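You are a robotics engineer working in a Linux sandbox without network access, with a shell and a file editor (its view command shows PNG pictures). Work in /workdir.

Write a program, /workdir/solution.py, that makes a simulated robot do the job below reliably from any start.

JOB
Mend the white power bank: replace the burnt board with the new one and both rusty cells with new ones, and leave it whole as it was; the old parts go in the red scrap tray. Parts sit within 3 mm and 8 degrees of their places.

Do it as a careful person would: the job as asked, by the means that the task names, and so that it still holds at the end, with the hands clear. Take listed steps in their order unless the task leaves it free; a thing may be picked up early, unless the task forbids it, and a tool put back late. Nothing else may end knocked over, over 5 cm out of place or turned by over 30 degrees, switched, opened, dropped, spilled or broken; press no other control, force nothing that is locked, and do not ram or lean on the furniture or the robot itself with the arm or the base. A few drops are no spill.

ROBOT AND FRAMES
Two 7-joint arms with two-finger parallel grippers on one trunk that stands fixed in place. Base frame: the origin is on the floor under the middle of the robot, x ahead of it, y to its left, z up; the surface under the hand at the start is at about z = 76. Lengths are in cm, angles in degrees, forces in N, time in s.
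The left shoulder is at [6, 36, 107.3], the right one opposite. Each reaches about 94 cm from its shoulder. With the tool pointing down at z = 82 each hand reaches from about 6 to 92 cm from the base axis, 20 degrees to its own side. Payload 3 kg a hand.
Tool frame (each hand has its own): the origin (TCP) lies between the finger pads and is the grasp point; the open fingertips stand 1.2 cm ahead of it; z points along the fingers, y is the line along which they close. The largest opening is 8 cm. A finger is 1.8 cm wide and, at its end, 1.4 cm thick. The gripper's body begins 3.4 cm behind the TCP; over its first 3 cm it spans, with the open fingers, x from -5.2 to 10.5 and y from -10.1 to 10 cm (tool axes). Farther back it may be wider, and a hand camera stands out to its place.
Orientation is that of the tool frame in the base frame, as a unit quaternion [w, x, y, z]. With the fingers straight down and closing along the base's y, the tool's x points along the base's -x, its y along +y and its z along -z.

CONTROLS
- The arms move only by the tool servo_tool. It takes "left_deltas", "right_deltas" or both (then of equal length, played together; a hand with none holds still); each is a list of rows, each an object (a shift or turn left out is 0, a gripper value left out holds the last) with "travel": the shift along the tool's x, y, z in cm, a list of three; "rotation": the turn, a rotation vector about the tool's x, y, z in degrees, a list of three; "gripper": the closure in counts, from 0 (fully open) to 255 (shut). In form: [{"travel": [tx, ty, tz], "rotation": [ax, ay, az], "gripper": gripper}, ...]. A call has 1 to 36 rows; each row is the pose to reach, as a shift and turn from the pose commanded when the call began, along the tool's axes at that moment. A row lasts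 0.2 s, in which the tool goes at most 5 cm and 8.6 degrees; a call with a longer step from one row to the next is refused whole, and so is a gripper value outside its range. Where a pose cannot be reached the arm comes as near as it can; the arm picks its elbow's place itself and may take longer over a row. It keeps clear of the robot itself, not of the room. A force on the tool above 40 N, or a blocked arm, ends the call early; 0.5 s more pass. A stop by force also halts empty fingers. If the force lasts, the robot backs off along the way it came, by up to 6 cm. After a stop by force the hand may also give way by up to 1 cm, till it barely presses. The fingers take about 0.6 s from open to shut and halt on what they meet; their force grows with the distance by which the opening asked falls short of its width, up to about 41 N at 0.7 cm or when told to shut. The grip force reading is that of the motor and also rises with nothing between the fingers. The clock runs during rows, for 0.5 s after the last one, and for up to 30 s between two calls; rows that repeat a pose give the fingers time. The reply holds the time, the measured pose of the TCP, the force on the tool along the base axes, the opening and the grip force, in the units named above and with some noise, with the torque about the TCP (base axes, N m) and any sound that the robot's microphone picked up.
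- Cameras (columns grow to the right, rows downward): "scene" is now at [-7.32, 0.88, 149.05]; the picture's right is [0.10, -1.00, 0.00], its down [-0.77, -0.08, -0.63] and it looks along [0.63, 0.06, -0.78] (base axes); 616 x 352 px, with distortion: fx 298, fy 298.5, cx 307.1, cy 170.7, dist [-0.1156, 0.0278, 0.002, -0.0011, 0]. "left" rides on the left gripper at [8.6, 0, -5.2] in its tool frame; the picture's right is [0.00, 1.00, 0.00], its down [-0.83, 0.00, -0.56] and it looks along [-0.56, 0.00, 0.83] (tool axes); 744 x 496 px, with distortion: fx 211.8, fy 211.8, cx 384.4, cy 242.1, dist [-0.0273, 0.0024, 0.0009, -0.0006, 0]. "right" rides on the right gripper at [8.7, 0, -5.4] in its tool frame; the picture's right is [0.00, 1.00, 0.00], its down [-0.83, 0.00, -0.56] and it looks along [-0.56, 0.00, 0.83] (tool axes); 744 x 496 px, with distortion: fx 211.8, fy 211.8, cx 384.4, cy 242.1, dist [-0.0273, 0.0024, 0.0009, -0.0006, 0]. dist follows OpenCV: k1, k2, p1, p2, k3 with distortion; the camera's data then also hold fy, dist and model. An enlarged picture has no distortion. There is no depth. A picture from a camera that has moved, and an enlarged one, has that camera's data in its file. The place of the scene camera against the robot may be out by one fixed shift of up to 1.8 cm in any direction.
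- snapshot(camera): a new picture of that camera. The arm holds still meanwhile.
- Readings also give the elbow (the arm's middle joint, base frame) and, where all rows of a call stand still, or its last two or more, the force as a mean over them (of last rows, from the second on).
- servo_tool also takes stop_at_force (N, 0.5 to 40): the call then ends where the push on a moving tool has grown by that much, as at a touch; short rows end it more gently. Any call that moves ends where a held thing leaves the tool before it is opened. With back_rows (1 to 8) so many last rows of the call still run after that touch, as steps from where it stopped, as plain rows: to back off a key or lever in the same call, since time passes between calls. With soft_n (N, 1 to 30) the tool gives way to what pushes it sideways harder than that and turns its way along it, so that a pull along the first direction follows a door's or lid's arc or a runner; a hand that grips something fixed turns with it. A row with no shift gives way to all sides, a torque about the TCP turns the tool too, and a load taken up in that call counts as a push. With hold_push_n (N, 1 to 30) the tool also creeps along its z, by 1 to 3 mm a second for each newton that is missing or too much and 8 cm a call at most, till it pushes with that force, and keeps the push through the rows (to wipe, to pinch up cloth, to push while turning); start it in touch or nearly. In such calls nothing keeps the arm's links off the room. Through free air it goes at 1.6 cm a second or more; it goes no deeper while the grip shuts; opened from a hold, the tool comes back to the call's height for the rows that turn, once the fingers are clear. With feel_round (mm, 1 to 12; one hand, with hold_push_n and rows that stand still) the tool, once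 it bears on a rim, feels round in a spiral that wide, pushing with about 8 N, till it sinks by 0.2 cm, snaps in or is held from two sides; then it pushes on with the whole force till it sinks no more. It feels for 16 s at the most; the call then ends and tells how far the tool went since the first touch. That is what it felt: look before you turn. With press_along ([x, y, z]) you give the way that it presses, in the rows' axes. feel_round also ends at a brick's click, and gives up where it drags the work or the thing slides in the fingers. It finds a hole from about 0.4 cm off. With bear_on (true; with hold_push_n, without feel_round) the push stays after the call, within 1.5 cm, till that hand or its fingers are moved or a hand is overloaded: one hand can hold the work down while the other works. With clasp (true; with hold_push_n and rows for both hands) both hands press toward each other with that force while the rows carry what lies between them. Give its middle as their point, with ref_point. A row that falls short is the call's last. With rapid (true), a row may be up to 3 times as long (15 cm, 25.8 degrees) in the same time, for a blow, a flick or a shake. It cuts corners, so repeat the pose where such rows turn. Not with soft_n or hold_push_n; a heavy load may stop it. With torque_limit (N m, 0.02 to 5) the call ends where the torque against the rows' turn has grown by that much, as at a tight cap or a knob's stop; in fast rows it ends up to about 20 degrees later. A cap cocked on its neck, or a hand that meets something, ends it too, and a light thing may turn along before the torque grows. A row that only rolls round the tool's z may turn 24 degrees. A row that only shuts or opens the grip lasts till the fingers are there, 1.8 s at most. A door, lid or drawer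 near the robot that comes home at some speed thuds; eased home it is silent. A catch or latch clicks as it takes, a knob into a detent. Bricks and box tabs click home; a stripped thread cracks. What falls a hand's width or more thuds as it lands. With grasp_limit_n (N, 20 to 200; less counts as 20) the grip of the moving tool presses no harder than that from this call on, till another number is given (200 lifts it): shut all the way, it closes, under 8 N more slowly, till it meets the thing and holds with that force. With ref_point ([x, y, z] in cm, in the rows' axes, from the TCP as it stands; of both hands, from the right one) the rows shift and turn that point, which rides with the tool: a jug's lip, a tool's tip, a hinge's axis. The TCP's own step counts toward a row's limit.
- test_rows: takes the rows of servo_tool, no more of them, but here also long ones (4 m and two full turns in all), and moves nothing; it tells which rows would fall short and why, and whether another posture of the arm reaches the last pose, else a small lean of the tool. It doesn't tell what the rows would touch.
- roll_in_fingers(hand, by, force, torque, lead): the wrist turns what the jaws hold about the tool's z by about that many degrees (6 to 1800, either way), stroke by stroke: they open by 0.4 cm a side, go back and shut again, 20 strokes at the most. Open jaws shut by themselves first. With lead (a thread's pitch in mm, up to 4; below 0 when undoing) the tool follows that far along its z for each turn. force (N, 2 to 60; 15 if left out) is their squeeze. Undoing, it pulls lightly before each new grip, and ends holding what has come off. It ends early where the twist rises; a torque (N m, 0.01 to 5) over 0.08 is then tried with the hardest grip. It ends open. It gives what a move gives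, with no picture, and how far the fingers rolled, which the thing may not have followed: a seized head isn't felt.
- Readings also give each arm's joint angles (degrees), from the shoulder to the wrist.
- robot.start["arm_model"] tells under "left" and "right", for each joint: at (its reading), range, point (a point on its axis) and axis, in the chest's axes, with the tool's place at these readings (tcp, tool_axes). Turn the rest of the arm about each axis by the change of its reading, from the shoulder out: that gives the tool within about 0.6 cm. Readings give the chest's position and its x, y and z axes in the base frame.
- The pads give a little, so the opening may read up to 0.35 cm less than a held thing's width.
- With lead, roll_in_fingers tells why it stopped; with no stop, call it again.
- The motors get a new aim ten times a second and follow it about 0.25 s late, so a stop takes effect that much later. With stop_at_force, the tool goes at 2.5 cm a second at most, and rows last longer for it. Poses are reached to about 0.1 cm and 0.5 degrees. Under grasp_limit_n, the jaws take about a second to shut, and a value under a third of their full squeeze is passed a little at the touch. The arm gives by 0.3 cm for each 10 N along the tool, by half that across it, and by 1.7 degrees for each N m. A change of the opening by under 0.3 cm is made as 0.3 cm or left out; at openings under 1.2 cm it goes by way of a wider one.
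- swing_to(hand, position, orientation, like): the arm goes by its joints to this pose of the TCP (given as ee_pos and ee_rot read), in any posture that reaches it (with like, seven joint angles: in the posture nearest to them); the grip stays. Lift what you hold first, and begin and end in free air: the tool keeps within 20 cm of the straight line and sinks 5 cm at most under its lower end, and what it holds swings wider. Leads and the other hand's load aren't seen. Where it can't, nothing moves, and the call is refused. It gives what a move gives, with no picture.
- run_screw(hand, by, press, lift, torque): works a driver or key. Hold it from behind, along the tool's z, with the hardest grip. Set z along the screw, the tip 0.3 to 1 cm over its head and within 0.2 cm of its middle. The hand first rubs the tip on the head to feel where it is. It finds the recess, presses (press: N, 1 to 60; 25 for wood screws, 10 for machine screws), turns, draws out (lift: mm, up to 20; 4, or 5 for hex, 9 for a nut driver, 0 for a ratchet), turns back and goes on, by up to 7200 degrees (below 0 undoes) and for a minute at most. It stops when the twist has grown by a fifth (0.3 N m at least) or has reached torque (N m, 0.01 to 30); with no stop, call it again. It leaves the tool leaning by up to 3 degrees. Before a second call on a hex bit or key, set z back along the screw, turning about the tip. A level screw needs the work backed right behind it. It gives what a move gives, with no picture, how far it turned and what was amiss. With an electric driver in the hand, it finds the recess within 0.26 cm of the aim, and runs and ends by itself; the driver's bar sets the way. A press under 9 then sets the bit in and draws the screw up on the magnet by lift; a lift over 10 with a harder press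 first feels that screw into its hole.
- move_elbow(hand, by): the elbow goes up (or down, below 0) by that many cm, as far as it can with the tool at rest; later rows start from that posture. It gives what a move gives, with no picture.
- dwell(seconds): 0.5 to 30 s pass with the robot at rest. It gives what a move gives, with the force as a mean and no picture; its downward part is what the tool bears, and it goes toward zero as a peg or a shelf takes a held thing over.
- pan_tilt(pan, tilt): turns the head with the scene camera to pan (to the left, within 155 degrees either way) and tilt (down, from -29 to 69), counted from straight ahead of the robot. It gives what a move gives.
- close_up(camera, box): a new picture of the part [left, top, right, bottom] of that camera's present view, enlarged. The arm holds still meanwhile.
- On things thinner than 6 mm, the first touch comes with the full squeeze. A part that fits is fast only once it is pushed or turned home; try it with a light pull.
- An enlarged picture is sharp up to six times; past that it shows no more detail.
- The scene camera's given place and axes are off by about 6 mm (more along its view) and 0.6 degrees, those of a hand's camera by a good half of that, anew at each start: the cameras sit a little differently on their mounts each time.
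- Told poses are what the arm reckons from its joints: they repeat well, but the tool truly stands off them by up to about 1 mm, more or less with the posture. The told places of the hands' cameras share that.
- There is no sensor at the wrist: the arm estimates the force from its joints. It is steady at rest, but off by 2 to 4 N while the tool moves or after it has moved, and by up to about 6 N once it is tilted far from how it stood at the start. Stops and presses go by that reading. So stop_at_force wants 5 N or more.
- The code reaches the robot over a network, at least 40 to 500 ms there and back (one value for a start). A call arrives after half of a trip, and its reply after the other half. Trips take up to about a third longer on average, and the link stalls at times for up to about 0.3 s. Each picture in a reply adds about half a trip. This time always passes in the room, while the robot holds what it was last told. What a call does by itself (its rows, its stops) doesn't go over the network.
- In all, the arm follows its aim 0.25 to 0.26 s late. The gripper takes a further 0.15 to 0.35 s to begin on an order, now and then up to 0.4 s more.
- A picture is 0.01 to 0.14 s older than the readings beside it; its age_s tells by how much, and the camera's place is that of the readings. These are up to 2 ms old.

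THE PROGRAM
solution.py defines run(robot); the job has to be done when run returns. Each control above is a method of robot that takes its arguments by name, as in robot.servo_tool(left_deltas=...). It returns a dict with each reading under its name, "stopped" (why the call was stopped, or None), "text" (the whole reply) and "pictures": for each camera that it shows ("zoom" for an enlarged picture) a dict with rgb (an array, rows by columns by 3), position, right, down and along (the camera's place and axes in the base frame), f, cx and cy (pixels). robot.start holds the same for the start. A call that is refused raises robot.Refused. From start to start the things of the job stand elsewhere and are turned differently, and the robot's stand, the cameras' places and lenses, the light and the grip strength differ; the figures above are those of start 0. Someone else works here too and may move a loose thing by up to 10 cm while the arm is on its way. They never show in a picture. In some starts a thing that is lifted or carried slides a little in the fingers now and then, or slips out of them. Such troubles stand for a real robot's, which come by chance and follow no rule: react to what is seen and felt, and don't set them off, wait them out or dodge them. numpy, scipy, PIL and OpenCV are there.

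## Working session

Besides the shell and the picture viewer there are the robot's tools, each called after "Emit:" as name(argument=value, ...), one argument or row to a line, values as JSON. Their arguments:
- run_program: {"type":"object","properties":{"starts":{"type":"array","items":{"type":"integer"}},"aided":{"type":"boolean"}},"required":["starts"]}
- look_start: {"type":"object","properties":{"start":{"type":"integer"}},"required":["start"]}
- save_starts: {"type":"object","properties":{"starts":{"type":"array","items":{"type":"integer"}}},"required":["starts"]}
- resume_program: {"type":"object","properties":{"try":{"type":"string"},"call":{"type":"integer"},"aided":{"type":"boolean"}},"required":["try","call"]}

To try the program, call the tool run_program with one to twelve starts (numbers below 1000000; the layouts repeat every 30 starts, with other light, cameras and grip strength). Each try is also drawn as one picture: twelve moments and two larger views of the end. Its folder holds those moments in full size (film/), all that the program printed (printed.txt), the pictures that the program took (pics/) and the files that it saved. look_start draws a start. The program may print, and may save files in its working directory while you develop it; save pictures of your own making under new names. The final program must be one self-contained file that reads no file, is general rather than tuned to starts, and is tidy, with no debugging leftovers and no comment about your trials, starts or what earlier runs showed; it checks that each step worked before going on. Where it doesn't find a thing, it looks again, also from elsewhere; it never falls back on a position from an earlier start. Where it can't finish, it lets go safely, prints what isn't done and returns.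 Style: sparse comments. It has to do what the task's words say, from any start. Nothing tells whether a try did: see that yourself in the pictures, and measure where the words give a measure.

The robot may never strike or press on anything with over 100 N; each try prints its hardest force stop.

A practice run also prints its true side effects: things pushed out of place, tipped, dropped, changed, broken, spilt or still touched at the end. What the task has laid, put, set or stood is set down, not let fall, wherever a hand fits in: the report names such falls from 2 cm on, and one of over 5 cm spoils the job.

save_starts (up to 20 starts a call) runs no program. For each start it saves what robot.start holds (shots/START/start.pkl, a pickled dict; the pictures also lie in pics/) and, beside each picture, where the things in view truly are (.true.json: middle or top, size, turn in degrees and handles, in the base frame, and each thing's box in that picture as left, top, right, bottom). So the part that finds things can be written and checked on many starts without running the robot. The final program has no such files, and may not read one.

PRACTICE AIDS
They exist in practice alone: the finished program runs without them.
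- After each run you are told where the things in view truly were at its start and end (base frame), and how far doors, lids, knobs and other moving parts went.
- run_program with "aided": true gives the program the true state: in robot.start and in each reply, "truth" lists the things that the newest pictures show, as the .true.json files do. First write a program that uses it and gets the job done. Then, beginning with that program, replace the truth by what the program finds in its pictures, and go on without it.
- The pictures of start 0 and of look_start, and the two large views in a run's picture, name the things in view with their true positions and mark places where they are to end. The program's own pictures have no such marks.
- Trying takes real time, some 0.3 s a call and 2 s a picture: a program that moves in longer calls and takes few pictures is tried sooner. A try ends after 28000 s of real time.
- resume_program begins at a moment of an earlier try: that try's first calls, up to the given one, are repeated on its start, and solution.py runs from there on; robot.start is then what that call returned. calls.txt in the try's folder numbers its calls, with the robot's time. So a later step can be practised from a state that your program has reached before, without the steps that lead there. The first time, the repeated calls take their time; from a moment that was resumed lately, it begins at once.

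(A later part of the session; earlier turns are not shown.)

Emit:
run_program(
  starts=[150,153,157,162,166,171,173,178],
  aided=true,
)

```text
start 150: the program ran to its end; ended at 518 s after 354 calls; force stops 0; side effects: none; picture: runs/030_start150/film.png
truly, at the start (base frame, cm): green cell middle [43.5, 3.8, 79.2], turned 163.0 degrees; green cell middle [43.0, -9.4, 79.2], turned -148.0 degrees; new board middle [63.1, -18.5, 78.0], turned 95.0 degrees; white outer shell middle [55.0, 6.0, 83.5], turned -90.0 degrees; burnt board middle [55.0, 6.0, 86.4], turned -90.0 degrees; scrap top [55.0, 24.5, 76.4], turned -90.0 degrees; red scrap tray middle [55.0, 24.5, 77.2], turned -90.0 degrees; new parts stand middle [59.8, -13.0, 76.7], turned -96.0 degrees; alcohol dish middle [74.0, -18.0, 84.4], slid to -0.0 (shut 0.0, open 0.7); blue bench vice middle [55.9, 6.0, 78.0], turned -90.0 degrees; alcohol dispenser middle [74.0, -18.0, 79.7], turned 90.0 degrees; warming plate dial middle [73.0, 30.8, 79.1], turned to -90.0 degrees (shut -90.0, open 90.0); warming plate key middle [73.6, 25.2, 79.3], slid to -0.0 (shut 0.0, open 0.2); glue tin lid middle [74.0, -8.0, 77.7], turned 90.0 degrees; tin of ultraviolet glue middle [74.0, -8.0, 77.0], turned 90.0 degrees; tool pot middle [74.5, 1.2, 80.9], turned 90.0 degrees
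truly, at the end (base frame, cm): green cell middle [55.0, 5.0, 82.0], turned 107.0 degrees; green cell middle [55.0, 7.0, 82.0], turned -90.0 degrees; green cell middle [55.0, 9.2, 82.0], turned -157.0 degrees; green cell middle [55.0, 2.8, 82.0], turned -90.0 degrees; orange cell spacer middle [55.0, 6.0, 85.6], turned -90.0 degrees; new board middle [63.3, -18.4, 78.0], turned 95.0 degrees; white outer shell middle [49.1, -26.0, 79.8], turned -90.0 degrees; burnt board middle [55.0, 21.8, 77.0], turned -1.0 degrees; rusty cell middle [54.1, 28.7, 77.3], turned -106.0 degrees; rusty cell middle [54.5, 18.9, 77.3], turned 94.0 degrees; scrap top [55.1, 23.8, 76.4], turned -91.0 degrees; red scrap tray middle [55.1, 23.8, 77.2], turned -91.0 degrees; ultraviolet lamp box key middle [73.7, 53.0, 77.9], slid to -0.0 (shut 0.0, open 0.2)
truly, parts that move: alcohol dish slides from 0 (shut) to 7 (open) mm: -0 at the start, -0 to -0 on the way, -0 at the end; warming plate dial turns from -90 (shut) to 90 (open) degrees: -90 at the start, -90 to -90 on the way, -90 at the end; warming plate key slides from 0 (shut) to 2 (open) mm: -0 at the start, -0 to -0 on the way, -0 at the end; ultraviolet lamp box key slides from 0 (shut) to 2 (open) mm: -0 at the start, -0 to -0 on the way, -0 at the end; screen cleaner spray trigger turns from 0 (shut) to 20 (open) degrees: -0 at the start, -0 to -0 on the way, -0 at the end; cell charger key slides from 0 (shut) to 2 (open) mm: -0 at the start, -0 to -0 on the way, -0 at the end; ultraviolet box lid turns from 0 (shut) to 100 (open) degrees: -0 at the start, -0 to -0 on the way, -0 at the end
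Stopped: there is no room for the new board. Not done: fitting the new board, putting the shell back, pressing the shell home.

start 153: the program ran to its end; ended at 301 s after 185 calls; force stops 0; side effects: pb rusty1 was dropped, not set down; picture: runs/030_start153/film.png
truly, at the start (base frame, cm): green cell middle [61.8, -6.0, 79.2], turned 63.0 degrees; green cell middle [61.7, -0.9, 79.2], turned -90.0 degrees; new board middle [38.6, -15.9, 76.6], turned 115.0 degrees; white outer shell middle [50.0, 1.0, 83.5], turned -90.0 degrees; burnt board middle [50.0, 1.0, 86.4], turned -90.0 degrees; scrap top [50.0, 19.5, 76.4], turned -90.0 degrees; alcohol dish middle [69.0, -23.0, 84.4], slid to -0.0 (shut 0.0, open 0.7); alcohol dispenser middle [69.0, -23.0, 79.7], turned 90.0 degrees; glue tin lid middle [69.0, -13.0, 77.7], turned 90.0 degrees; tool pot middle [69.5, -3.8, 80.9], turned 90.0 degrees; red scrap tray middle [50.0, 19.5, 77.2], turned -90.0 degrees; tin of ultraviolet glue middle [69.0, -13.0, 77.0], turned 90.0 degrees; screen cleaner spray middle [80.5, -2.5, 87.2], turned -180.0 degrees; new parts stand middle [49.6, -17.5, 76.7], turned -90.0 degrees; glue brush middle [77.0, -17.1, 76.6], turned 96.0 degrees; warming plate dial middle [68.0, 25.8, 79.1], turned to -90.0 degrees (shut -90.0, open 90.0)
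truly, at the end (base frame, cm): green cell middle [38.1, 33.0, 79.2], turned 79.0 degrees; green cell middle [50.0, 2.1, 82.0], turned -90.0 degrees; green cell middle [65.1, -0.6, 76.9], turned -62.0 degrees; green cell middle [50.0, -2.1, 82.0], turned -90.0 degrees; orange cell spacer middle [47.9, -35.0, 76.7], turned -90.0 degrees; new board middle [38.6, -15.9, 76.6], turned 115.0 degrees; white outer shell middle [36.0, 1.0, 79.8], turned -90.0 degrees; burnt board middle [49.9, 21.6, 77.0], turned 0.0 degrees; rusty cell middle [50.0, 4.2, 82.0], turned -90.0 degrees; rusty cell middle [64.0, -5.9, 76.9], turned 30.0 degrees; scrap top [50.0, 19.5, 76.4], turned -90.0 degrees; ultraviolet lamp box key middle [68.7, 48.0, 77.9], slid to -0.0 (shut 0.0, open 0.2); ultraviolet box lid middle [75.1, 55.0, 82.1], turned to -0.0 degrees (shut 0.0, open 100.0); red scrap tray middle [50.0, 19.5, 77.2], turned -90.0 degrees; blue back cover middle [71.5, -45.1, 76.1], turned -2.0 degrees; alcohol dish middle [69.0, -23.0, 84.4], slid to -0.0 (shut 0.0, open 0.7)
truly, parts that move: alcohol dish slides from 0 (shut) to 7 (open) mm: -0 at the start, -0 to -0 on the way, -0 at the end; warming plate dial turns from -90 (shut) to 90 (open) degrees: -90 at the start, -90 to -90 on the way, -90 at the end; screen cleaner spray trigger turns from 0 (shut) to 20 (open) degrees: -0 at the start, -0 to -0 on the way, -0 at the end; cell charger key slides from 0 (shut) to 2 (open) mm: -0 at the start, -0 to -0 on the way, -0 at the end; ultraviolet lamp box key slides from 0 (shut) to 2 (open) mm: -0 at the start, -0 to -0 on the way, -0 at the end; ultraviolet box lid turns from 0 (shut) to 100 (open) degrees: -0 at the start, -0 to -0 on the way, -0 at the end; warming plate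 key slides from 0 (shut) to 2 (open) mm: -0 at the start, -0 to -0 on the way, -0 at the end
Stopped: there is no way to take the rusty cell. Not done: scrapping the first rusty cell, scrapping the second rusty cell, fitting the first new cell, fitting the second new cell, putting the spacer back, fitting the new board, putting the shell back, pressing the shell home.

start 157: the program ran to its end; ended at 551 s after 347 calls; force stops 0; side effects: none; picture: runs/030_start157/film.png
truly, at the start (base frame, cm): green cell middle [73.0, -12.0, 79.2], turned -125.0 degrees; green cell middle [75.6, 3.2, 79.2], turned -127.0 degrees; new board middle [55.9, 2.7, 76.6], turned 93.0 degrees; white outer shell middle [65.0, 6.0, 83.5], turned -90.0 degrees; burnt board middle [65.0, 6.0, 86.4], turned -90.0 degrees; scrap top [65.0, 24.5, 76.4], turned -90.0 degrees; new parts stand middle [64.6, -12.5, 76.7], turned -90.0 degrees; red scrap tray middle [65.0, 24.5, 77.2], turned -90.0 degrees; blue bench vice middle [65.9, 6.0, 78.0], turned -90.0 degrees; alcohol dish middle [84.0, -18.0, 84.4], slid to -0.0 (shut 0.0, open 0.7); warming plate dial middle [83.0, 30.8, 79.1], turned to -90.0 degrees (shut -90.0, open 90.0); warming plate key middle [83.6, 25.2, 79.3], slid to -0.0 (shut 0.0, open 0.2); alcohol dispenser middle [84.0, -18.0, 79.7], turned 90.0 degrees; glue tin lid middle [84.0, -8.0, 77.7], turned 90.0 degrees; tin of ultraviolet glue middle [84.0, -8.0, 77.0], turned 90.0 degrees; tool pot middle [84.5, 1.2, 80.9], turned 90.0 degrees
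truly, at the end (base frame, cm): green cell middle [65.0, 5.0, 82.0], turned -132.0 degrees; green cell middle [65.0, 9.2, 82.0], turned 163.0 degrees; orange cell spacer middle [65.0, 6.1, 85.6], turned -90.0 degrees; new board middle [65.0, 6.1, 86.4], turned -90.0 degrees; white outer shell middle [65.0, 6.0, 83.5], turned -90.0 degrees; burnt board middle [65.1, 26.6, 77.0], turned 0.0 degrees; rusty cell middle [65.6, 30.0, 77.3], turned 90.0 degrees; rusty cell middle [65.8, 19.8, 77.3], turned -105.0 degrees; scrap top [65.0, 24.5, 76.4], turned -90.0 degrees; red scrap tray middle [65.0, 24.5, 77.2], turned -90.0 degrees
truly, parts that move: alcohol dish slides from 0 (shut) to 7 (open) mm: -0 at the start, -0 to -0 on the way, -0 at the end; warming plate dial turns from -90 (shut) to 90 (open) degrees: -90 at the start, -90 to -90 on the way, -90 at the end; warming plate key slides from 0 (shut) to 2 (open) mm: -0 at the start, -0 to -0 on the way, -0 at the end; cell charger key slides from 0 (shut) to 2 (open) mm: -0 at the start, -0 to -0 on the way, -0 at the end; screen cleaner spray trigger turns from 0 (shut) to 20 (open) degrees: -0 at the start, -0 to -0 on the way, -0 at the end; ultraviolet lamp box key slides from 0 (shut) to 2 (open) mm: -0 at the start, -0 to -0 on the way, -0 at the end; ultraviolet box lid turns from 0 (shut) to 100 (open) degrees: -0 at the start, -0 to -0 on the way, -0 at the end
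The power bank is mended and the old parts are in the scrap tray.

start 162: the program ran to its end; ended at 428 s after 271 calls; force stops 0; side effects: none; picture: runs/030_start162/film.png
truly, at the start (base frame, cm): green cell middle [62.5, -12.2, 79.2], turned -43.0 degrees; green cell middle [62.4, -17.4, 79.2], turned 48.0 degrees; new board middle [53.9, -12.5, 78.0], turned 78.0 degrees; white outer shell middle [55.0, 6.0, 83.5], turned -90.0 degrees; burnt board middle [55.0, 6.0, 86.4], turned -90.0 degrees; scrap top [55.0, 24.5, 76.4], turned -90.0 degrees; new parts stand middle [53.4, -10.6, 76.7], turned -91.0 degrees; alcohol dish middle [74.0, -18.0, 84.4], slid to -0.0 (shut 0.0, open 0.7); alcohol dispenser middle [74.0, -18.0, 79.7], turned 90.0 degrees; warming plate dial middle [73.0, 30.8, 79.1], turned to -90.0 degrees (shut -90.0, open 90.0); warming plate key middle [73.6, 25.2, 79.3], slid to -0.0 (shut 0.0, open 0.2); blue bench vice middle [55.9, 6.0, 78.0], turned -90.0 degrees; red scrap tray middle [55.0, 24.5, 77.2], turned -90.0 degrees; glue tin lid middle [74.0, -8.0, 77.7], turned 90.0 degrees; tin of ultraviolet glue middle [74.0, -8.0, 77.0], turned 90.0 degrees; tool pot middle [74.5, 1.2, 80.9], turned 90.0 degrees
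truly, at the end (base frame, cm): green cell middle [55.0, 9.1, 82.0], turned -50.0 degrees; green cell middle [55.0, 7.1, 82.0], turned -90.0 degrees; green cell middle [55.0, 5.0, 82.0], turned 94.0 degrees; green cell middle [55.0, 2.9, 82.0], turned -90.0 degrees; orange cell spacer middle [43.5, 8.8, 76.7], turned -86.0 degrees; new board middle [53.9, -12.5, 78.0], turned 78.0 degrees; white outer shell middle [49.1, -28.1, 79.8], turned -90.0 degrees; burnt board middle [55.1, 26.9, 77.0], turned 0.0 degrees; rusty cell middle [54.5, 30.2, 77.3], turned -93.0 degrees; rusty cell middle [55.8, 19.7, 77.3], turned 91.0 degrees; scrap top [55.0, 24.8, 76.4], turned -90.0 degrees; red scrap tray middle [55.0, 24.8, 77.2], turned -90.0 degrees; ultraviolet lamp box key middle [73.7, 53.0, 77.9], slid to -0.0 (shut 0.0, open 0.2)
truly, parts that move: alcohol dish slides from 0 (shut) to 7 (open) mm: -0 at the start, -0 to -0 on the way, -0 at the end; warming plate dial turns from -90 (shut) to 90 (open) degrees: -90 at the start, -90 to -90 on the way, -90 at the end; warming plate key slides from 0 (shut) to 2 (open) mm: -0 at the start, -0 to -0 on the way, -0 at the end; screen cleaner spray trigger turns from 0 (shut) to 20 (open) degrees: -0 at the start, -0 to -0 on the way, -0 at the end; ultraviolet lamp box key slides from 0 (shut) to 2 (open) mm: -0 at the start, -0 to -0 on the way, -0 at the end; cell charger key slides from 0 (shut) to 2 (open) mm: -0 at the start, -0 to -0 on the way, -0 at the end; ultraviolet box lid turns from 0 (shut) to 100 (open) degrees: -0 at the start, -0 to -0 on the way, -0 at the end
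Stopped: there is no way to take the spacer. Not done: putting the spacer back, fitting the new board, putting the shell back, pressing the shell home.

start 166: the program ran to its end; ended at 782 s after 493 calls; force stops 0; side effects: none; picture: runs/030_start166/film.png
truly, at the start (base frame, cm): green cell middle [73.8, 9.0, 79.2], turned 163.0 degrees; green cell middle [48.1, 3.4, 79.2], turned -87.0 degrees; new board middle [58.3, -10.3, 77.4], turned -17.0 degrees; white outer shell middle [60.0, 6.0, 83.5], turned -90.0 degrees; burnt board middle [60.0, 6.0, 86.4], turned -90.0 degrees; scrap top [60.0, 24.5, 76.4], turned -90.0 degrees; red scrap tray middle [60.0, 24.5, 77.2], turned -90.0 degrees; alcohol dish middle [79.0, -18.0, 84.4], slid to -0.0 (shut 0.0, open 0.7); new parts stand middle [61.6, -15.3, 76.7], turned -113.0 degrees; warming plate dial middle [78.0, 30.8, 79.1], turned to -90.0 degrees (shut -90.0, open 90.0); warming plate key middle [78.6, 25.2, 79.3], slid to -0.0 (shut 0.0, open 0.2); alcohol dispenser middle [79.0, -18.0, 79.7], turned 90.0 degrees; blue bench vice middle [60.9, 6.0, 78.0], turned -90.0 degrees; glue tin lid middle [79.0, -8.0, 77.7], turned 90.0 degrees; warming plate middle [85.3, 33.0, 79.7], turned -90.0 degrees; tin of ultraviolet glue middle [79.0, -8.0, 77.0], turned 90.0 degrees
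truly, at the end (base frame, cm): green cell middle [59.9, 9.2, 82.0], turned 145.0 degrees; green cell middle [59.9, 5.0, 82.0], turned -134.0 degrees; orange cell spacer middle [59.9, 6.1, 85.6], turned -90.0 degrees; new board middle [59.9, 6.1, 86.4], turned -90.0 degrees; white outer shell middle [60.0, 6.1, 83.5], turned -90.0 degrees; burnt board middle [59.9, 26.7, 77.0], turned 0.0 degrees; rusty cell middle [59.6, 29.5, 77.3], turned 89.0 degrees; rusty cell middle [58.9, 21.3, 77.3], turned -120.0 degrees; scrap top [60.0, 24.7, 76.4], turned -90.0 degrees; red scrap tray middle [60.0, 24.7, 77.2], turned -90.0 degrees
truly, parts that move: alcohol dish slides from 0 (shut) to 7 (open) mm: -0 at the start, -0 to -0 on the way, -0 at the end; warming plate dial turns from -90 (shut) to 90 (open) degrees: -90 at the start, -90 to -90 on the way, -90 at the end; warming plate key slides from 0 (shut) to 2 (open) mm: -0 at the start, -0 to -0 on the way, -0 at the end; screen cleaner spray trigger turns from 0 (shut) to 20 (open) degrees: -0 at the start, -0 to -0 on the way, -0 at the end; cell charger key slides from 0 (shut) to 2 (open) mm: -0 at the start, -0 to -0 on the way, -0 at the end; ultraviolet lamp box key slides from 0 (shut) to 2 (open) mm: -0 at the start, -0 to -0 on the way, -0 at the end; ultraviolet box lid turns from 0 (shut) to 100 (open) degrees: -0 at the start, -0 to -0 on the way, -0 at the end
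The power bank is mended and the old parts are in the scrap tray.

start 171: the program ran to its end; ended at 584 s after 347 calls; force stops 0; side effects: pb rusty1 was dropped, not set down; picture: runs/030_start171/film.png
truly, at the start (base frame, cm): green cell middle [50.3, -9.5, 79.2], turned 64.0 degrees; green cell middle [70.0, 8.6, 79.2], turned -149.0 degrees; new board middle [50.3, -0.3, 76.6], turned -11.0 degrees; white outer shell middle [60.0, 11.0, 83.5], turned -90.0 degrees; burnt board middle [60.0, 11.0, 86.4], turned -90.0 degrees; scrap top [60.0, 29.5, 76.4], turned -90.0 degrees; red scrap tray middle [60.0, 29.5, 77.2], turned -90.0 degrees; new parts stand middle [59.6, -7.5, 76.7], turned -90.0 degrees; warming plate dial middle [78.0, 35.8, 79.1], turned to -90.0 degrees (shut -90.0, open 90.0); warming plate key middle [78.6, 30.2, 79.3], slid to -0.0 (shut 0.0, open 0.2); alcohol dish middle [79.0, -13.0, 84.4], slid to -0.0 (shut 0.0, open 0.7); blue bench vice middle [60.9, 11.0, 78.0], turned -90.0 degrees; warming plate middle [85.3, 38.0, 79.7], turned -90.0 degrees; alcohol dispenser middle [79.0, -13.0, 79.7], turned 90.0 degrees; cell charger key middle [80.2, 14.7, 78.6], slid to -0.0 (shut 0.0, open 0.2); ultraviolet lamp box key middle [78.7, 58.0, 77.9], slid to -0.0 (shut 0.0, open 0.2)
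truly, at the end (base frame, cm): green cell middle [60.0, 14.2, 82.0], turned 56.0 degrees; green cell middle [60.0, 10.0, 82.0], turned 156.0 degrees; orange cell spacer middle [60.0, 11.0, 85.6], turned -90.0 degrees; new board middle [60.0, 11.0, 86.4], turned -90.0 degrees; white outer shell middle [60.0, 11.0, 83.5], turned -90.0 degrees; burnt board middle [60.0, 27.4, 77.0], turned 0.0 degrees; rusty cell middle [59.2, 33.9, 77.3], turned -105.0 degrees; rusty cell middle [60.4, 24.5, 77.3], turned -90.0 degrees; scrap top [60.0, 29.5, 76.4], turned -90.0 degrees; red scrap tray middle [60.0, 29.5, 77.2], turned -90.0 degrees
truly, parts that move: warming plate dial turns from -90 (shut) to 90 (open) degrees: -90 at the start, -90 to -90 on the way, -90 at the end; warming plate key slides from 0 (shut) to 2 (open) mm: -0 at the start, -0 to -0 on the way, -0 at the end; alcohol dish slides from 0 (shut) to 7 (open) mm: -0 at the start, -0 to -0 on the way, -0 at the end; cell charger key slides from 0 (shut) to 2 (open) mm: -0 at the start, -0 to -0 on the way, -0 at the end; ultraviolet lamp box key slides from 0 (shut) to 2 (open) mm: -0 at the start, -0 to -0 on the way, -0 at the end; screen cleaner spray trigger turns from 0 (shut) to 20 (open) degrees: -0 at the start, -0 to -0 on the way, -0 at the end; ultraviolet box lid turns from 0 (shut) to 100 (open) degrees: -0 at the start, -0 to -0 on the way, -0 at the end
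The power bank is mended and the old parts are in the scrap tray.

start 173: the program ran to its end; ended at 757 s after 418 calls; force stops 0; side effects: none; picture: runs/030_start173/film.png
truly, at the start (base frame, cm): green cell middle [49.3, 3.7, 79.2], turned -11.0 degrees; green cell middle [47.6, -2.2, 79.2], turned -33.0 degrees; new board middle [60.8, -23.5, 78.0], turned -46.0 degrees; white outer shell middle [60.0, 1.0, 83.5], turned -90.0 degrees; burnt board middle [60.0, 1.0, 86.4], turned -90.0 degrees; scrap top [60.0, 19.5, 76.4], turned -90.0 degrees; alcohol dish middle [79.0, -23.0, 84.4], slid to -0.0 (shut 0.0, open 0.7); alcohol dispenser middle [79.0, -23.0, 79.7], turned 90.0 degrees; new parts stand middle [59.2, -18.7, 76.7], turned -77.0 degrees; screen cleaner spray trigger middle [93.6, -2.5, 94.0], turned to -0.0 degrees (shut 0.0, open 20.0); glue tin lid middle [79.0, -13.0, 77.7], turned 90.0 degrees; tool pot middle [79.5, -3.8, 80.9], turned 90.0 degrees; warming plate dial middle [78.0, 25.8, 79.1], turned to -90.0 degrees (shut -90.0, open 90.0); red scrap tray middle [60.0, 19.5, 77.2], turned -90.0 degrees; tin of ultraviolet glue middle [79.0, -13.0, 77.0], turned 90.0 degrees; warming plate key middle [78.6, 20.2, 79.3], slid to -0.0 (shut 0.0, open 0.2)
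truly, at the end (base frame, cm): green cell middle [60.0, -0.1, 82.0], turned 43.0 degrees; green cell middle [60.0, 4.2, 82.0], turned -12.0 degrees; orange cell spacer middle [60.0, 1.0, 85.6], turned -91.0 degrees; new board middle [60.0, 1.0, 86.4], turned -90.0 degrees; white outer shell middle [60.0, 1.0, 83.5], turned -90.0 degrees; burnt board middle [60.0, 17.4, 77.0], turned 1.0 degrees; rusty cell middle [61.4, 23.3, 77.3], turned -105.0 degrees; rusty cell middle [60.4, 14.4, 77.3], turned -92.0 degrees; scrap top [60.0, 19.3, 76.4], turned -90.0 degrees
truly, parts that move: alcohol dish slides from 0 (shut) to 7 (open) mm: -0 at the start, -0 to -0 on the way, -0 at the end; screen cleaner spray trigger turns from 0 (shut) to 20 (open) degrees: -0 at the start, -0 to -0 on the way, -0 at the end; warming plate dial turns from -90 (shut) to 90 (open) degrees: -90 at the start, -90 to -90 on the way, -90 at the end; warming plate key slides from 0 (shut) to 2 (open) mm: -0 at the start, -0 to -0 on the way, -0 at the end; cell charger key slides from 0 (shut) to 2 (open) mm: -0 at the start, -0 to -0 on the way, -0 at the end; ultraviolet lamp box key slides from 0 (shut) to 2 (open) mm: -0 at the start, -0 to -0 on the way, -0 at the end; ultraviolet box lid turns from 0 (shut) to 100 (open) degrees: -0 at the start, -0 to -0 on the way, -0 at the end
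The power bank is mended and the old parts are in the scrap tray.

start 178: the program ran to its end; ended at 774 s after 477 calls; force stops 0; side effects: pb burnt was dropped, not set down; picture: runs/030_start178/film.png
truly, at the start (base frame, cm): green cell middle [39.5, -13.7, 79.2], turned 26.0 degrees; green cell middle [36.9, -9.5, 79.2], turned 92.0 degrees; new board middle [61.8, -25.4, 76.6], turned -104.0 degrees; white outer shell middle [50.0, -9.0, 83.5], turned -90.0 degrees; burnt board middle [50.0, -9.0, 86.4], turned -90.0 degrees; scrap top [50.0, 9.5, 76.4], turned -90.0 degrees; warming plate key middle [68.6, 10.2, 79.3], slid to -0.0 (shut 0.0, open 0.2); warming plate dial middle [68.0, 15.8, 79.1], turned to -90.0 degrees (shut -90.0, open 90.0); warming plate middle [75.3, 18.0, 79.7], turned -90.0 degrees; alcohol dish middle [69.0, -33.0, 84.4], slid to -0.0 (shut 0.0, open 0.7); red scrap tray middle [50.0, 9.5, 77.2], turned -90.0 degrees; cell charger key middle [70.2, -5.3, 78.6], slid to -0.0 (shut 0.0, open 0.2); cell charger middle [75.3, -2.0, 77.4], turned -90.0 degrees; screen cleaner spray trigger middle [83.6, -12.5, 94.0], turned to -0.0 degrees (shut 0.0, open 20.0); alcohol dispenser middle [69.0, -33.0, 79.7], turned 90.0 degrees; screen cleaner spray middle [80.5, -12.5, 87.2], turned -180.0 degrees
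truly, at the end (base frame, cm): orange cell spacer middle [50.1, -9.0, 85.6], turned -90.0 degrees; new board middle [50.1, -9.0, 86.4], turned -90.0 degrees; white outer shell middle [50.0, -9.0, 83.5], turned -90.0 degrees; burnt board middle [47.9, 5.3, 77.5], turned 85.0 degrees; rusty cell middle [50.5, 12.6, 77.3], turned -88.0 degrees; rusty cell middle [53.5, 7.1, 77.3], turned -4.0 degrees; scrap top [50.5, 9.3, 76.4], turned -88.0 degrees; new parts stand middle [49.6, -27.5, 76.7], turned -90.0 degrees; alcohol dish middle [69.0, -33.0, 84.4], slid to -0.0 (shut 0.0, open 0.7); ultraviolet lamp box key middle [68.7, 38.0, 77.9], slid to -0.0 (shut 0.0, open 0.2); alcohol dispenser middle [69.0, -33.0, 79.7], turned 90.0 degrees; ultraviolet box lid middle [75.1, 45.0, 82.1], turned to -0.0 degrees (shut 0.0, open 100.0); blue back cover middle [71.5, -55.1, 76.1], turned -2.0 degrees; ultraviolet lamp box middle [75.3, 45.0, 78.8], turned -90.0 degrees
truly, parts that move: warming plate key slides from 0 (shut) to 2 (open) mm: -0 at the start, -0 to -0 on the way, -0 at the end; warming plate dial turns from -90 (shut) to 90 (open) degrees: -90 at the start, -90 to -90 on the way, -90 at the end; alcohol dish slides from 0 (shut) to 7 (open) mm: -0 at the start, -0 to -0 on the way, -0 at the end; cell charger key slides from 0 (shut) to 2 (open) mm: -0 at the start, -0 to -0 on the way, -0 at the end; screen cleaner spray trigger turns from 0 (shut) to 20 (open) degrees: -0 at the start, -0 to -0 on the way, -0 at the end; ultraviolet lamp box key slides from 0 (shut) to 2 (open) mm: -0 at the start, -0 to -0 on the way, -0 at the end; ultraviolet box lid turns from 0 (shut) to 100 (open) degrees: -0 at the start, -0 to -0 on the way, -0 at the end
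The power bank is mended and the old parts are in the scrap tray.
```

```bash
cd /workdir; python tools/sm.py 030 | grep -v " fit[0-9]" | cut -c1-200
```

```text
== 030_start150 last step 11 [354 518s] END NO SNAP
  s3 @74 DROP burnt board row 0 of 3 near [54.96 6.08 89.55]
  s3 @77 LOST burnt board in hover line 1300
  s3 @77 RECOVER burnt board loose
  s3 @82 plan burnt board left (([-0. , -1.6, 0. , 0. ]), 0.24, 0.0) [54.91 5.99 87.37 0.03 -0.3 -89.91]
  s6 @142 hold False [0.35 0.01 0.88 -0.04 -0.54 0.05] w 1.72
  s6 @149 lower short -0.34 [-0.26 -0.04 0.23 -0.44 0.66 0.26]
  s11 @263 traces agree -0.48
  s11 @263 traces agree -0.51
  s11 @265 plan new board right (([-0. , -1.6, 0. , 90. ]), 4.65, 18) [63.15 -18.5 78.97 -0.06 0.31 23.22]
  s11 @277 DROP new board row 0 of 3 near [63.25 -18.39 81. ]
  s11 @280 LOST new board in hover line 1300
  s11 @280 RECOVER new board loose
  s11 @308 find BOARD 1.26 (([63.15, -18.54, 77.9 ]), 'h97 l3')
  s11 @314 traces agree 0.50
  s11 @314 traces agree 0.51
  s11 @314 plan new board right None None
  s11 @316 test_rows: right hand would fall short: row 5, 6 (row 5: joint 1 at its end (1 is at the shoulder); short by 3.8 cm and 16.0 degrees; another posture of the arm reaches the last pose)
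  s11 @317 test_rows: right hand would fall short: row 5, 6 (row 5: joint 1 at its end (1 is at the shoulder); short by 8.6 cm and 29.0 degrees; another posture of the arm reaches the last pose)
  s11 @318 test_rows: right hand would fall short: row 5, 6 (row 5: joint 1 at its end (1 is at the shoulder); short by 13.4 cm and 52.0 degrees; another posture of the arm reaches the last pose)
  s11 @319 plan new board right (([-0. , -1.6, 0. , 90. ]), 4.65, 0) [63.19 -18.49 78.97 -0.01 0.09 5.18]
  s11 @335 test_rows: right hand would fall short: row 3, 4 (row 3: joint 1 at its end (1 is at the shoulder); short by 3.8 cm and 16.0 degrees; another posture of the arm reaches the last pose)
  s11 @336 test_rows: right hand would fall short: row 3, 4 (row 3: joint 1 at its end (1 is at the shoulder); short by 8.9 cm and 30.0 degrees; another posture of the arm reaches the last pose)
  s11 @337 test_rows: right hand would fall short: row 3, 4 (row 3: joint 1 at its end (1 is at the shoulder); short by 13.6 cm and 52.0 degrees; another posture of the arm reaches the last pose)
  s11 @338 test_rows: right hand would fall short: row 4, 5 (row 4: joint 1, 7 at its end (1 is at the shoulder); short by 3.4 cm and 117.0 degrees; another posture of the arm reaches the last pos
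  s11 @338 choose None
  s11 <run_path>.Trouble: there is no room for the new board
  s11 @340 test_rows: right hand would fall short: row 3, 4 (row 3: joint 1 at its end (1 is at the shoulder); short by 3.8 cm and 16.0 degrees; another posture of the arm reaches the last pose)
  s11 @341 test_rows: right hand would fall short: row 3, 4 (row 3: joint 1 at its end (1 is at the shoulder); short by 8.9 cm and 30.0 degrees; another posture of the arm reaches the last pose)
  s11 @342 test_rows: right hand would fall short: row 3, 4 (row 3: joint 1 at its end (1 is at the shoulder); short by 13.6 cm and 52.0 degrees; another posture of the arm reaches the last pose)
  s11 @343 test_rows: right hand would fall short: row 4, 5 (row 4: joint 1, 7 at its end (1 is at the shoulder); short by 3.4 cm and 117.0 degrees; another posture of the arm reaches the last pos
  s11 @343 choose None
  s11 @345 test_rows: right hand would fall short: row 3, 4 (row 3: joint 1 at its end (1 is at the shoulder); short by 3.8 cm and 16.0 degrees; another posture of the arm reaches the last pose)
  s11 @346 test_rows: right hand would fall short: row 3, 4 (row 3: joint 1 at its end (1 is at the shoulder); short by 8.9 cm and 30.0 degrees; another posture of the arm reaches the last pose)
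  s11 @347 test_rows: right hand would fall short: row 3, 4 (row 3: joint 1 at its end (1 is at the shoulder); short by 13.6 cm and 52.0 degrees; another posture of the arm reaches the last pose)
  s11 @348 test_rows: right hand would fall short: row 4, 5 (row 4: joint 1, 7 at its end (1 is at the shoulder); short by 3.4 cm and 117.0 degrees; another posture of the arm reaches the last pos
  s11 @348 choose None
  s11 @349 servo_tool {'stop_at_force': 7} STOP: touch row 2 [] [63.13, -18.4, 78.91] F [0.2, 1.7, -1.9] w 4.63
  s11 @351 lower short 1.36 [-0.1 0.03 -1.35 0.08 0.05 0.06]
== 030_start153 last step 6 [185 301s] END NO SNAP
  s6 @119 hold False [-0.76 -0.01 1.19 0.04 -0.36 0.3 ] w 1.66
  s6 @120 DROP rusty cell row 0 of 3 near [49.97 -0.03 88.41]
  s6 @121 servo_tool {} STOP: None ['heard: thud'] [49.98, -0.07, 95.63] F [0.7, -1.3, -1.2] w 2.36
  s6 @123 LOST rusty cell in hover line 1300
  s6 @123 RECOVER rusty cell loose
  s6 @127 seated False False [0.05 0.06 9.47 0.07 -0.4 -0.29]
  s6 @156 find RUSTY 1.13 (([63.95, -5.78, 77.1 ]), 'h-7 l93')
  s6 @156 find CELL 1.20 (([64.81, -0.6 , 77.02]), 'h158 l88')
  s6 @156 plan rusty cell right None None
  s6 @156 plan rusty cell right None None
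  s6 @156 plan rusty cell right None None
  s6 @158 plan new cell right (([-0. , -5.7, -20. , 0. ]), 1.75, 0.0) [61.85 -6.07 81.72 11.79 -15.93 39.83]
  s6 @179 plan rusty cell right None None
  s6 @179 plan rusty cell right None None
  s6 @179 plan rusty cell right None None
  s6 @184 button_up True [16.7 0.02 12.34]
  s6 @184 plan new cell right None None
  s6 @184 plan new cell right None None
  s6 <run_path>.Trouble: there is no way to take the rusty cell
== 030_start157 last step 14 [347 551s] END snap
  s4 @98 hold False [0.02 -0.01 0.49 0.01 -0.29 0.04] w 2.23
  s6 @119 DROP rusty cell row 0 of 7 near [65.03 5.08 79.9 ]
  s6 @123 hold False [-0.31 0. 0.71 -0.06 -0.37 -0.07] w 1.69
  s7 @149 hold False [-0.47 0.02 1.27 0.1 -0.08 -0.42] w 1.63
  s7 @157 lower short -0.38 [0.26 0.03 0.28 -0.03 0.18 0.47]
  s11 @256 traces agree 0.44
  s11 @256 traces agree 0.32
  s11 @258 plan new board left (([-0. , -1.6, 0. , -90. ]), 4.65, 0) [55.84 2.75 77.56 0.1 0.03 3.28]
  s11 @283 plan new board left (([-0. , -1.6, -0. , -180. ]), 0.24, 0.0) [54.89 42.13 77.54 -0.15 0.55 -59.88]
== 030_start162 last step 10 [271 428s] END NO SNAP
  s3 @72 DROP burnt board row 0 of 3 near [55.02 6. 89.52]
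  s3 @75 LOST burnt board in hover line 1300
  s3 @75 RECOVER burnt board loose
  s3 @80 plan burnt board left (([-0. , -1.6, -0. , -180. ]), 0.24, 0.0) [55.02 6.05 87.31 0.09 0.07 -89.89]
  s4 @110 DROP spacer row 0 of 11 near [53.23 14.05 88.35]
  s4 @113 LOST spacer in hover line 1300
  s4 @113 RECOVER spacer loose
  s4 @139 find SPACER 1.39 (([43.5 , 9. , 77.04]), 'h94 l14')
  s6 @150 DROP rusty cell row 1 of 7 near [55.15 4.89 80.13]
  s6 @154 hold False [-0.5 -0.03 1.23 0.02 -0.34 0.01] w 1.62
  s6 @162 lower short -0.37 [0.33 -0.05 0.21 0.07 0.13 0. ]
  s10 @248 plan spacer right None None
  s10 @250 plan shell right (([-0. , -6.1, 0. , 0. ]), 2.85, 0.0) [41. 6.14 82.05 0.24 0. 90.16]
  s10 @270 plan spacer right None None
  s10 @270 plan spacer right None None
  s10 <run_path>.Trouble: there is no way to take the spacer
== 030_start166 last step 14 [493 782s] END snap
  s6 @121 servo_tool {} STOP: stopped in row 7 (left hand): the held thing left the tool; the commanded pose is now the measured one [] [59.92, 5.14, 86.96] F [-0.1, -0.3, -2.2] w 0.0
  s6 @122 LOST rusty cell in pick line 1300
  s6 @122 RECOVER rusty cell loose
  s6 @127 plan rusty cell left (([-0. , -5.9, 20. , 0. ]), 1.75, 0.0) [59.9 5.04 84.68 19.96 0.14 -90.09]
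  s6 @133 DROP rusty cell row 1 of 4 near [59.96 5.02 88.37]
  s6 @136 LOST rusty cell in hover line 1300
  s6 @136 RECOVER rusty cell loose
  s6 @141 plan rusty cell left (([-0. , -5.9, 20. , 0. ]), 1.75, 0.0) [59.87 5.04 84.67 19.94 0.11 -90.1 ]
  s6 @147 DROP rusty cell row 1 of 4 near [59.94 5.09 88.37]
  s6 @150 LOST rusty cell in hover line 1300
  s6 @150 RECOVER rusty cell loose
  s6 @153 seated False False [0.05 -0.06 9.61 0.12 0.02 -179.94]
  s6 @182 find RUSTY 1.10 (([44.76, -0.48, 76.94]), 'h-38 l90')
  s6 @185 plan rusty cell left (([-0. , -3.2, -75. , 0. ]), 1.75, 0) [44.75 -0.49 77.52 4.08 -14.8 -164.59]
  s6 @194 DROP rusty cell row 1 of 4 near [47.63 0.37 86.82]
  s6 @197 LOST rusty cell in hover line 1300
  s6 @197 RECOVER rusty cell loose
  s6 @227 find RUSTY 1.09 (([44.76, -0.52, 76.95]), 'h-97 l90')
  s6 @230 plan rusty cell left (([-0. , -4.7, -60. , 0. ]), 1.75, 0) [43.31 -0.94 77.53 8.3 -28.66 -163.85]
  s11 @367 traces agree 0.39
  s11 @367 traces agree 0.48
  s11 @371 plan new board right (([-0. , -1.6, 0. , 90. ]), 4.65, 0) [58.33 -9.88 78.23 -23.44 2.25 71.9 ]
  s11 @388 servo_tool {'stop_at_force': 7} STOP: stopped in row 2 (right hand): the held thing left the tool; the commanded pose is now the measured one [] [49.71, -9.98, 79.71] F [0.2, -1.3, -0.7
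  s11 @391 LOST new board in lower line 1300
  s11 @391 RECOVER new board loose
  s11 @419 find BOARD 1.26 (([49.74, -10. , 76.66]), 'h91 l1')
  s11 @423 traces agree 0.44
  s11 @423 traces agree 0.50
  s11 @425 plan new board left (([-0. , -1.6, -0. , -180. ]), 0.24, 0.0) [49.89 -10.1 77.57 0.07 0.15 -89.76]
== 030_start171 last step 14 [347 584s] END snap
  s7 @139 DROP rusty cell row 15 of 19 near [57.21 24.62 91.31]
  s7 @140 servo_tool {} STOP: None ['heard: thud'] [62.21, 24.67, 94.28] F [-1.6, -0.4, 0.7] w 2.44
  s7 @142 LOST rusty cell in hover line 1300
  s7 @142 RECOVER rusty cell loose
  s11 @231 traces agree -0.45
  s11 @231 traces agree -0.45
  s11 @244 DROP new board row 1 of 5 near [50.43 -0.31 89.59]
  s11 @247 LOST new board in hover line 1300
  s11 @247 RECOVER new board loose
  s11 @274 find BOARD 1.25 (([50.51, -0.08, 76.6 ]), 'h168 l0')
  s11 @279 traces agree 0.40
  s11 @279 traces agree 0.49
  s11 @281 plan new board left (([-0. , -1.6, 0. , 0. ]), 0.24, 0.0) [50.47 -0.1 77.56 1.44 -0.23 -12.25]
== 030_start173 last step 14 [418 757s] END snap
  s1 @52 hold False [-0.04 -0. 1.14 -0.28 0.27 0.05] w 2.82
  s7 @148 DROP rusty cell row 0 of 4 near [59.9 -0.03 88.39]
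  s7 @151 LOST rusty cell in hover line 1300
  s7 @151 RECOVER rusty cell loose
  s7 @154 seated False False [0.01 0.1 9.63 0.12 -0.08 -0.14]
  s7 @183 find RUSTY 1.14 (([58.46, 0.63, 82.93]), 'h-43 l29')
  s7 @185 plan rusty cell right (([-0. , -5.9, 30. , 0. ]), 1.75, 0.0) [57.31 1.25 85.3 -14.87 5.09 -0.41]
== 030_start178 last step 14 [477 774s] END snap
  s3 @76 DROP burnt board row 6 of 14 near [49.95 4.77 89.58]
  s3 @77 servo_tool {} STOP: None ['heard: thud'] [50.0, 4.74, 91.22] F [-0.6, -0.2, 2.4] w 0.87
  s3 @79 LOST burnt board in hover line 1300
  s3 @79 RECOVER burnt board loose
  s6 @115 DROP rusty cell row 10 of 18 near [52.46 9.89 90.48]
  s6 @116 servo_tool {} STOP: None ['heard: thud'] [48.28, 8.34, 94.42] F [1.1, 1.5, 1.4] w 2.44
  s6 @118 LOST rusty cell in hover line 1300
  s6 @118 RECOVER rusty cell loose
  s6 @147 find RUSTY 0.91 (([66.11, 4.29, 76.93]), 'h-155 l90')
  s6 @172 find RUSTY 0.92 (([66.04, 4.37, 76.95]), 'h-91 l91')
  s6 @174 plan rusty cell right (([-0. , -3.24, -69.28, 69.28]), 6.45, 0) [65.46 4.33 77.55 1.65 -14.92 8.66]
  s6 @183 DROP rusty cell row 0 of 4 near [66.88 1.08 86.39]
  s6 @186 LOST rusty cell in hover line 1300
  s6 @186 RECOVER rusty cell loose
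  s6 @215 find RUSTY 0.93 (([65. , 3.63, 76.95]), 'h177 l90')
  s6 @240 find RUSTY 0.91 (([64.93, 3.64, 76.93]), 'h-180 l90')
  s6 @242 plan rusty cell right (([-0. , -1.7, 75. , 0. ]), 1.75, 0) [65.11 5.12 77.51 14.65 -1.79 83.02]
  s9 @343 lower short 1.21 [-0.03 -0.02 -1.21 -0.11 -0.23 0.04]
  s9 @345 servo_tool {'hold_push_n': 10, 'feel_round': 3} STOP: stopped in row 3 (left hand): it sank and bears again, or is held from two sides; the commanded pose is now the measured one [] [49
  s11 @384 traces agree -0.43
  s11 @384 traces agree -0.51
  s11 @386 plan new board right (([1.7, -1.6, -0. , -180. ]), 0.5, 0) [62.26 -23.78 77.63 -0.78 -0.11 76.16]
  s11 @410 plan new board right (([-0. , -1.6, -0. , -180. ]), 0.24, 0.0) [36.06 -8.97 77.62 -0.39 -0.02 89.71]
```

```bash
cd /workdir && ls runs/030_start150 | grep -v "^fit" | xargs; head -c 600 runs/030_start150/calls.txt; echo; python - <<'E'
import pickle
s=pickle.load(open('/workdir/shots/0/start.pkl','rb'))
print([k for k in s.keys()])
for side in ('left','right'):
    m=s['arm_model'][side]; print(m if not isinstance(m,dict) else {k:v for k,v in m.items()})
E
cat dev/t14.py
```

```text
calls.txt film film.png log.txt pics printed.txt solution.py state01.pkl state02.pkl state03.pkl state04.pkl state05.pkl state06.pkl state07.pkl state08.pkl state09.pkl state10.pkl state11.pkl state99.pkl survey1.pkl survey2.pkl views1.pkl views2.pkl viewstate2.pkl
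1 1.6 s servo_tool
2 1.6 s close_up
3 3.1 s servo_tool
4 3.1 s close_up
5 4.8 s servo_tool
6 4.8 s close_up
7 8.0 s servo_tool
8 8.1 s close_up
9 9.5 s servo_tool
10 9.6 s close_up
11 11.4 s servo_tool
12 11.5 s close_up
13 16.2 s servo_tool
14 17.6 s servo_tool
15 17.7 s close_up
16 19.3 s servo_tool
17 19.4 s close_up
18 21.0 s servo_tool
19 21.1 s close_up
20 22.7 s servo_tool
21 22.7 s close_up
22 24.6 s servo_tool
23 24.6 s close_up
24 26.3 s servo_tool
25 26.3 s close_up
26 29.9 s servo_tool
27 31.7 s servo_tool
28 31.8 s close_up
29 33.4 s servo_tool
30 33.5 s close_up
31 35.1 s servo_t
['stopped', 'text', 't', 'left_ee_pos', 'left_ee_rot', 'left_force', 'left_wrist_torque', 'left_gripper_width', 'left_finger_force', 'left_joint angles', 'left_elbow', 'right_ee_pos', 'right_ee_rot', 'right_force', 'right_wrist_torque', 'right_gripper_width', 'right_finger_force', 'right_joint angles', 'right_elbow', 'chest position', 'chest axes', 'head pan, tilt', 'pictures', 'arm_model']
{'at': [4.15, 1.68, -1.04, 119.22, 0.06, 59.09, 3.07], 'range': [[-164.0, 164.0], [-99.0, 99.0], [-164.0, 164.0], [6.0, 174.0], [-164.0, 164.0], [-33.0, 179.0], [-209.0, 119.0]], 'point': [[6.0, 36.0, 0.0], [6.0, 36.0, 0.0], [6.92, 35.93, 31.59], [15.16, 35.48, 31.34], [52.29, 33.47, 18.7], [52.29, 33.47, 18.7], [61.08, 32.99, 8.01]], 'axis': [[0.0, 0.0, -1.0], [0.0724, 0.9974, 0.0], [-0.0292, 0.0021, -0.9996], [0.0544, 0.9985, 0.0005], [-0.8568, 0.0464, 0.5135], [0.0539, 0.9986, -0.0003], [-0.0001, 0.0003, 1.0]], 'slides': [False, False, False, False, False, False, False], 'tcp': [61.08, 32.99, -1.99], 'tool_axes': [[-1.0, 0.0003, -0.0001], [0.0003, 1.0, -0.0003], [0.0001, -0.0003, -1.0]]}
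{'at': [11.41, 11.1, 4.74, 107.4, -1.03, 61.56, 16.55], 'range': [[-164.0, 164.0], [-99.0, 99.0], [-164.0, 164.0], [6.0, 174.0], [-164.0, 164.0], [-33.0, 179.0], [-209.0, 119.0]], 'point': [[6.0, -36.0, 0.0], [6.0, -36.0, 0.0], [11.97, -34.8, 31.01], [19.74, -32.53, 29.43], [55.91, -21.94, 18.38], [55.91, -21.94, 18.38], [64.34, -19.43, 7.67]], 'axis': [[0.0, 0.0, 1.0], [-0.1978, 0.9802, 0.0], [0.1888, 0.0381, 0.9813], [-0.2766, 0.9609, 0.0159], [0.8427, 0.2505, -0.4765], [-0.2849, 0.9586, 0.0], [-0.0004, -0.0001, -1.0]], 'slides': [False, False, False, False, False, False, False], 'tcp': [64.34, -19.43, -2.33], 'tool_axes': [[-1.0, 0.0, 0.0004], [0.0, 1.0, -0.0001], [-0.0004, -0.0001, -1.0]]}
exec(open('/workdir/dev/off3.py').read())
r='026_start106'
j=loadjob(r,9); th=j.cells[1]
n=max(int(f[-7:-4]) for f in glob.glob(rundir(r)+'/fit*.pkl')); th.T=loadfit(r,n)[-1]
V,b,things=loadsurvey(r,2); j.bench.chart(V,j.others())
print(th.centre,th.T[:3,2])
for flip in (1,):
  if flip: th.T=th.T@shift(z=6.39)@turn(y=180)
  H=j.heights(th); spun=j.choices(th); out=[]
  for arm in j.arms:
    for g in th.kind.grips:
        takes=gripping(spun,g); st=arm.strain(takes)
        for T,s in zip(takes,st):
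            if np.isfinite(s):
                P=apply(T,g.hand); bad=P[:,2]<H[0][j.bench.cells(P)]
                out.append((bad.sum(),arm.side,untwist(inv(DOWN)@g.pose)[[0,2,4,5]].round(1),g.width,g.skew,arm.stance(T)[3:].round(),'strain',s.round(1),g.hand[bad].mean(0).round(1) if bad.any() else '',P[bad].mean(0).round(1) if bad.any() else ''))
  for o in sorted(out,key=lambda o:o[0])[:24]: print(*o)
  for goals in [j.seats]+[functools.partial(j.spots,rest=rest) for rest in th.kind.rests]:
        t=time.time(); g=j.plan(th,goals)
        print(g and (j.arm.side,untwist(inv(DOWN)@g.pose)[[0,2,4,5]].round(1),g.width,j.arm.stance(gripping(th.T,g)).round()),time.time()-t)
sheet([cv2.resize(showmap(j.bench,j.others())[::-1,::-1],None,fx=2.4,fy=2.4,interpolation=0),V[3].rgb[:,:,::-1]],2)
```

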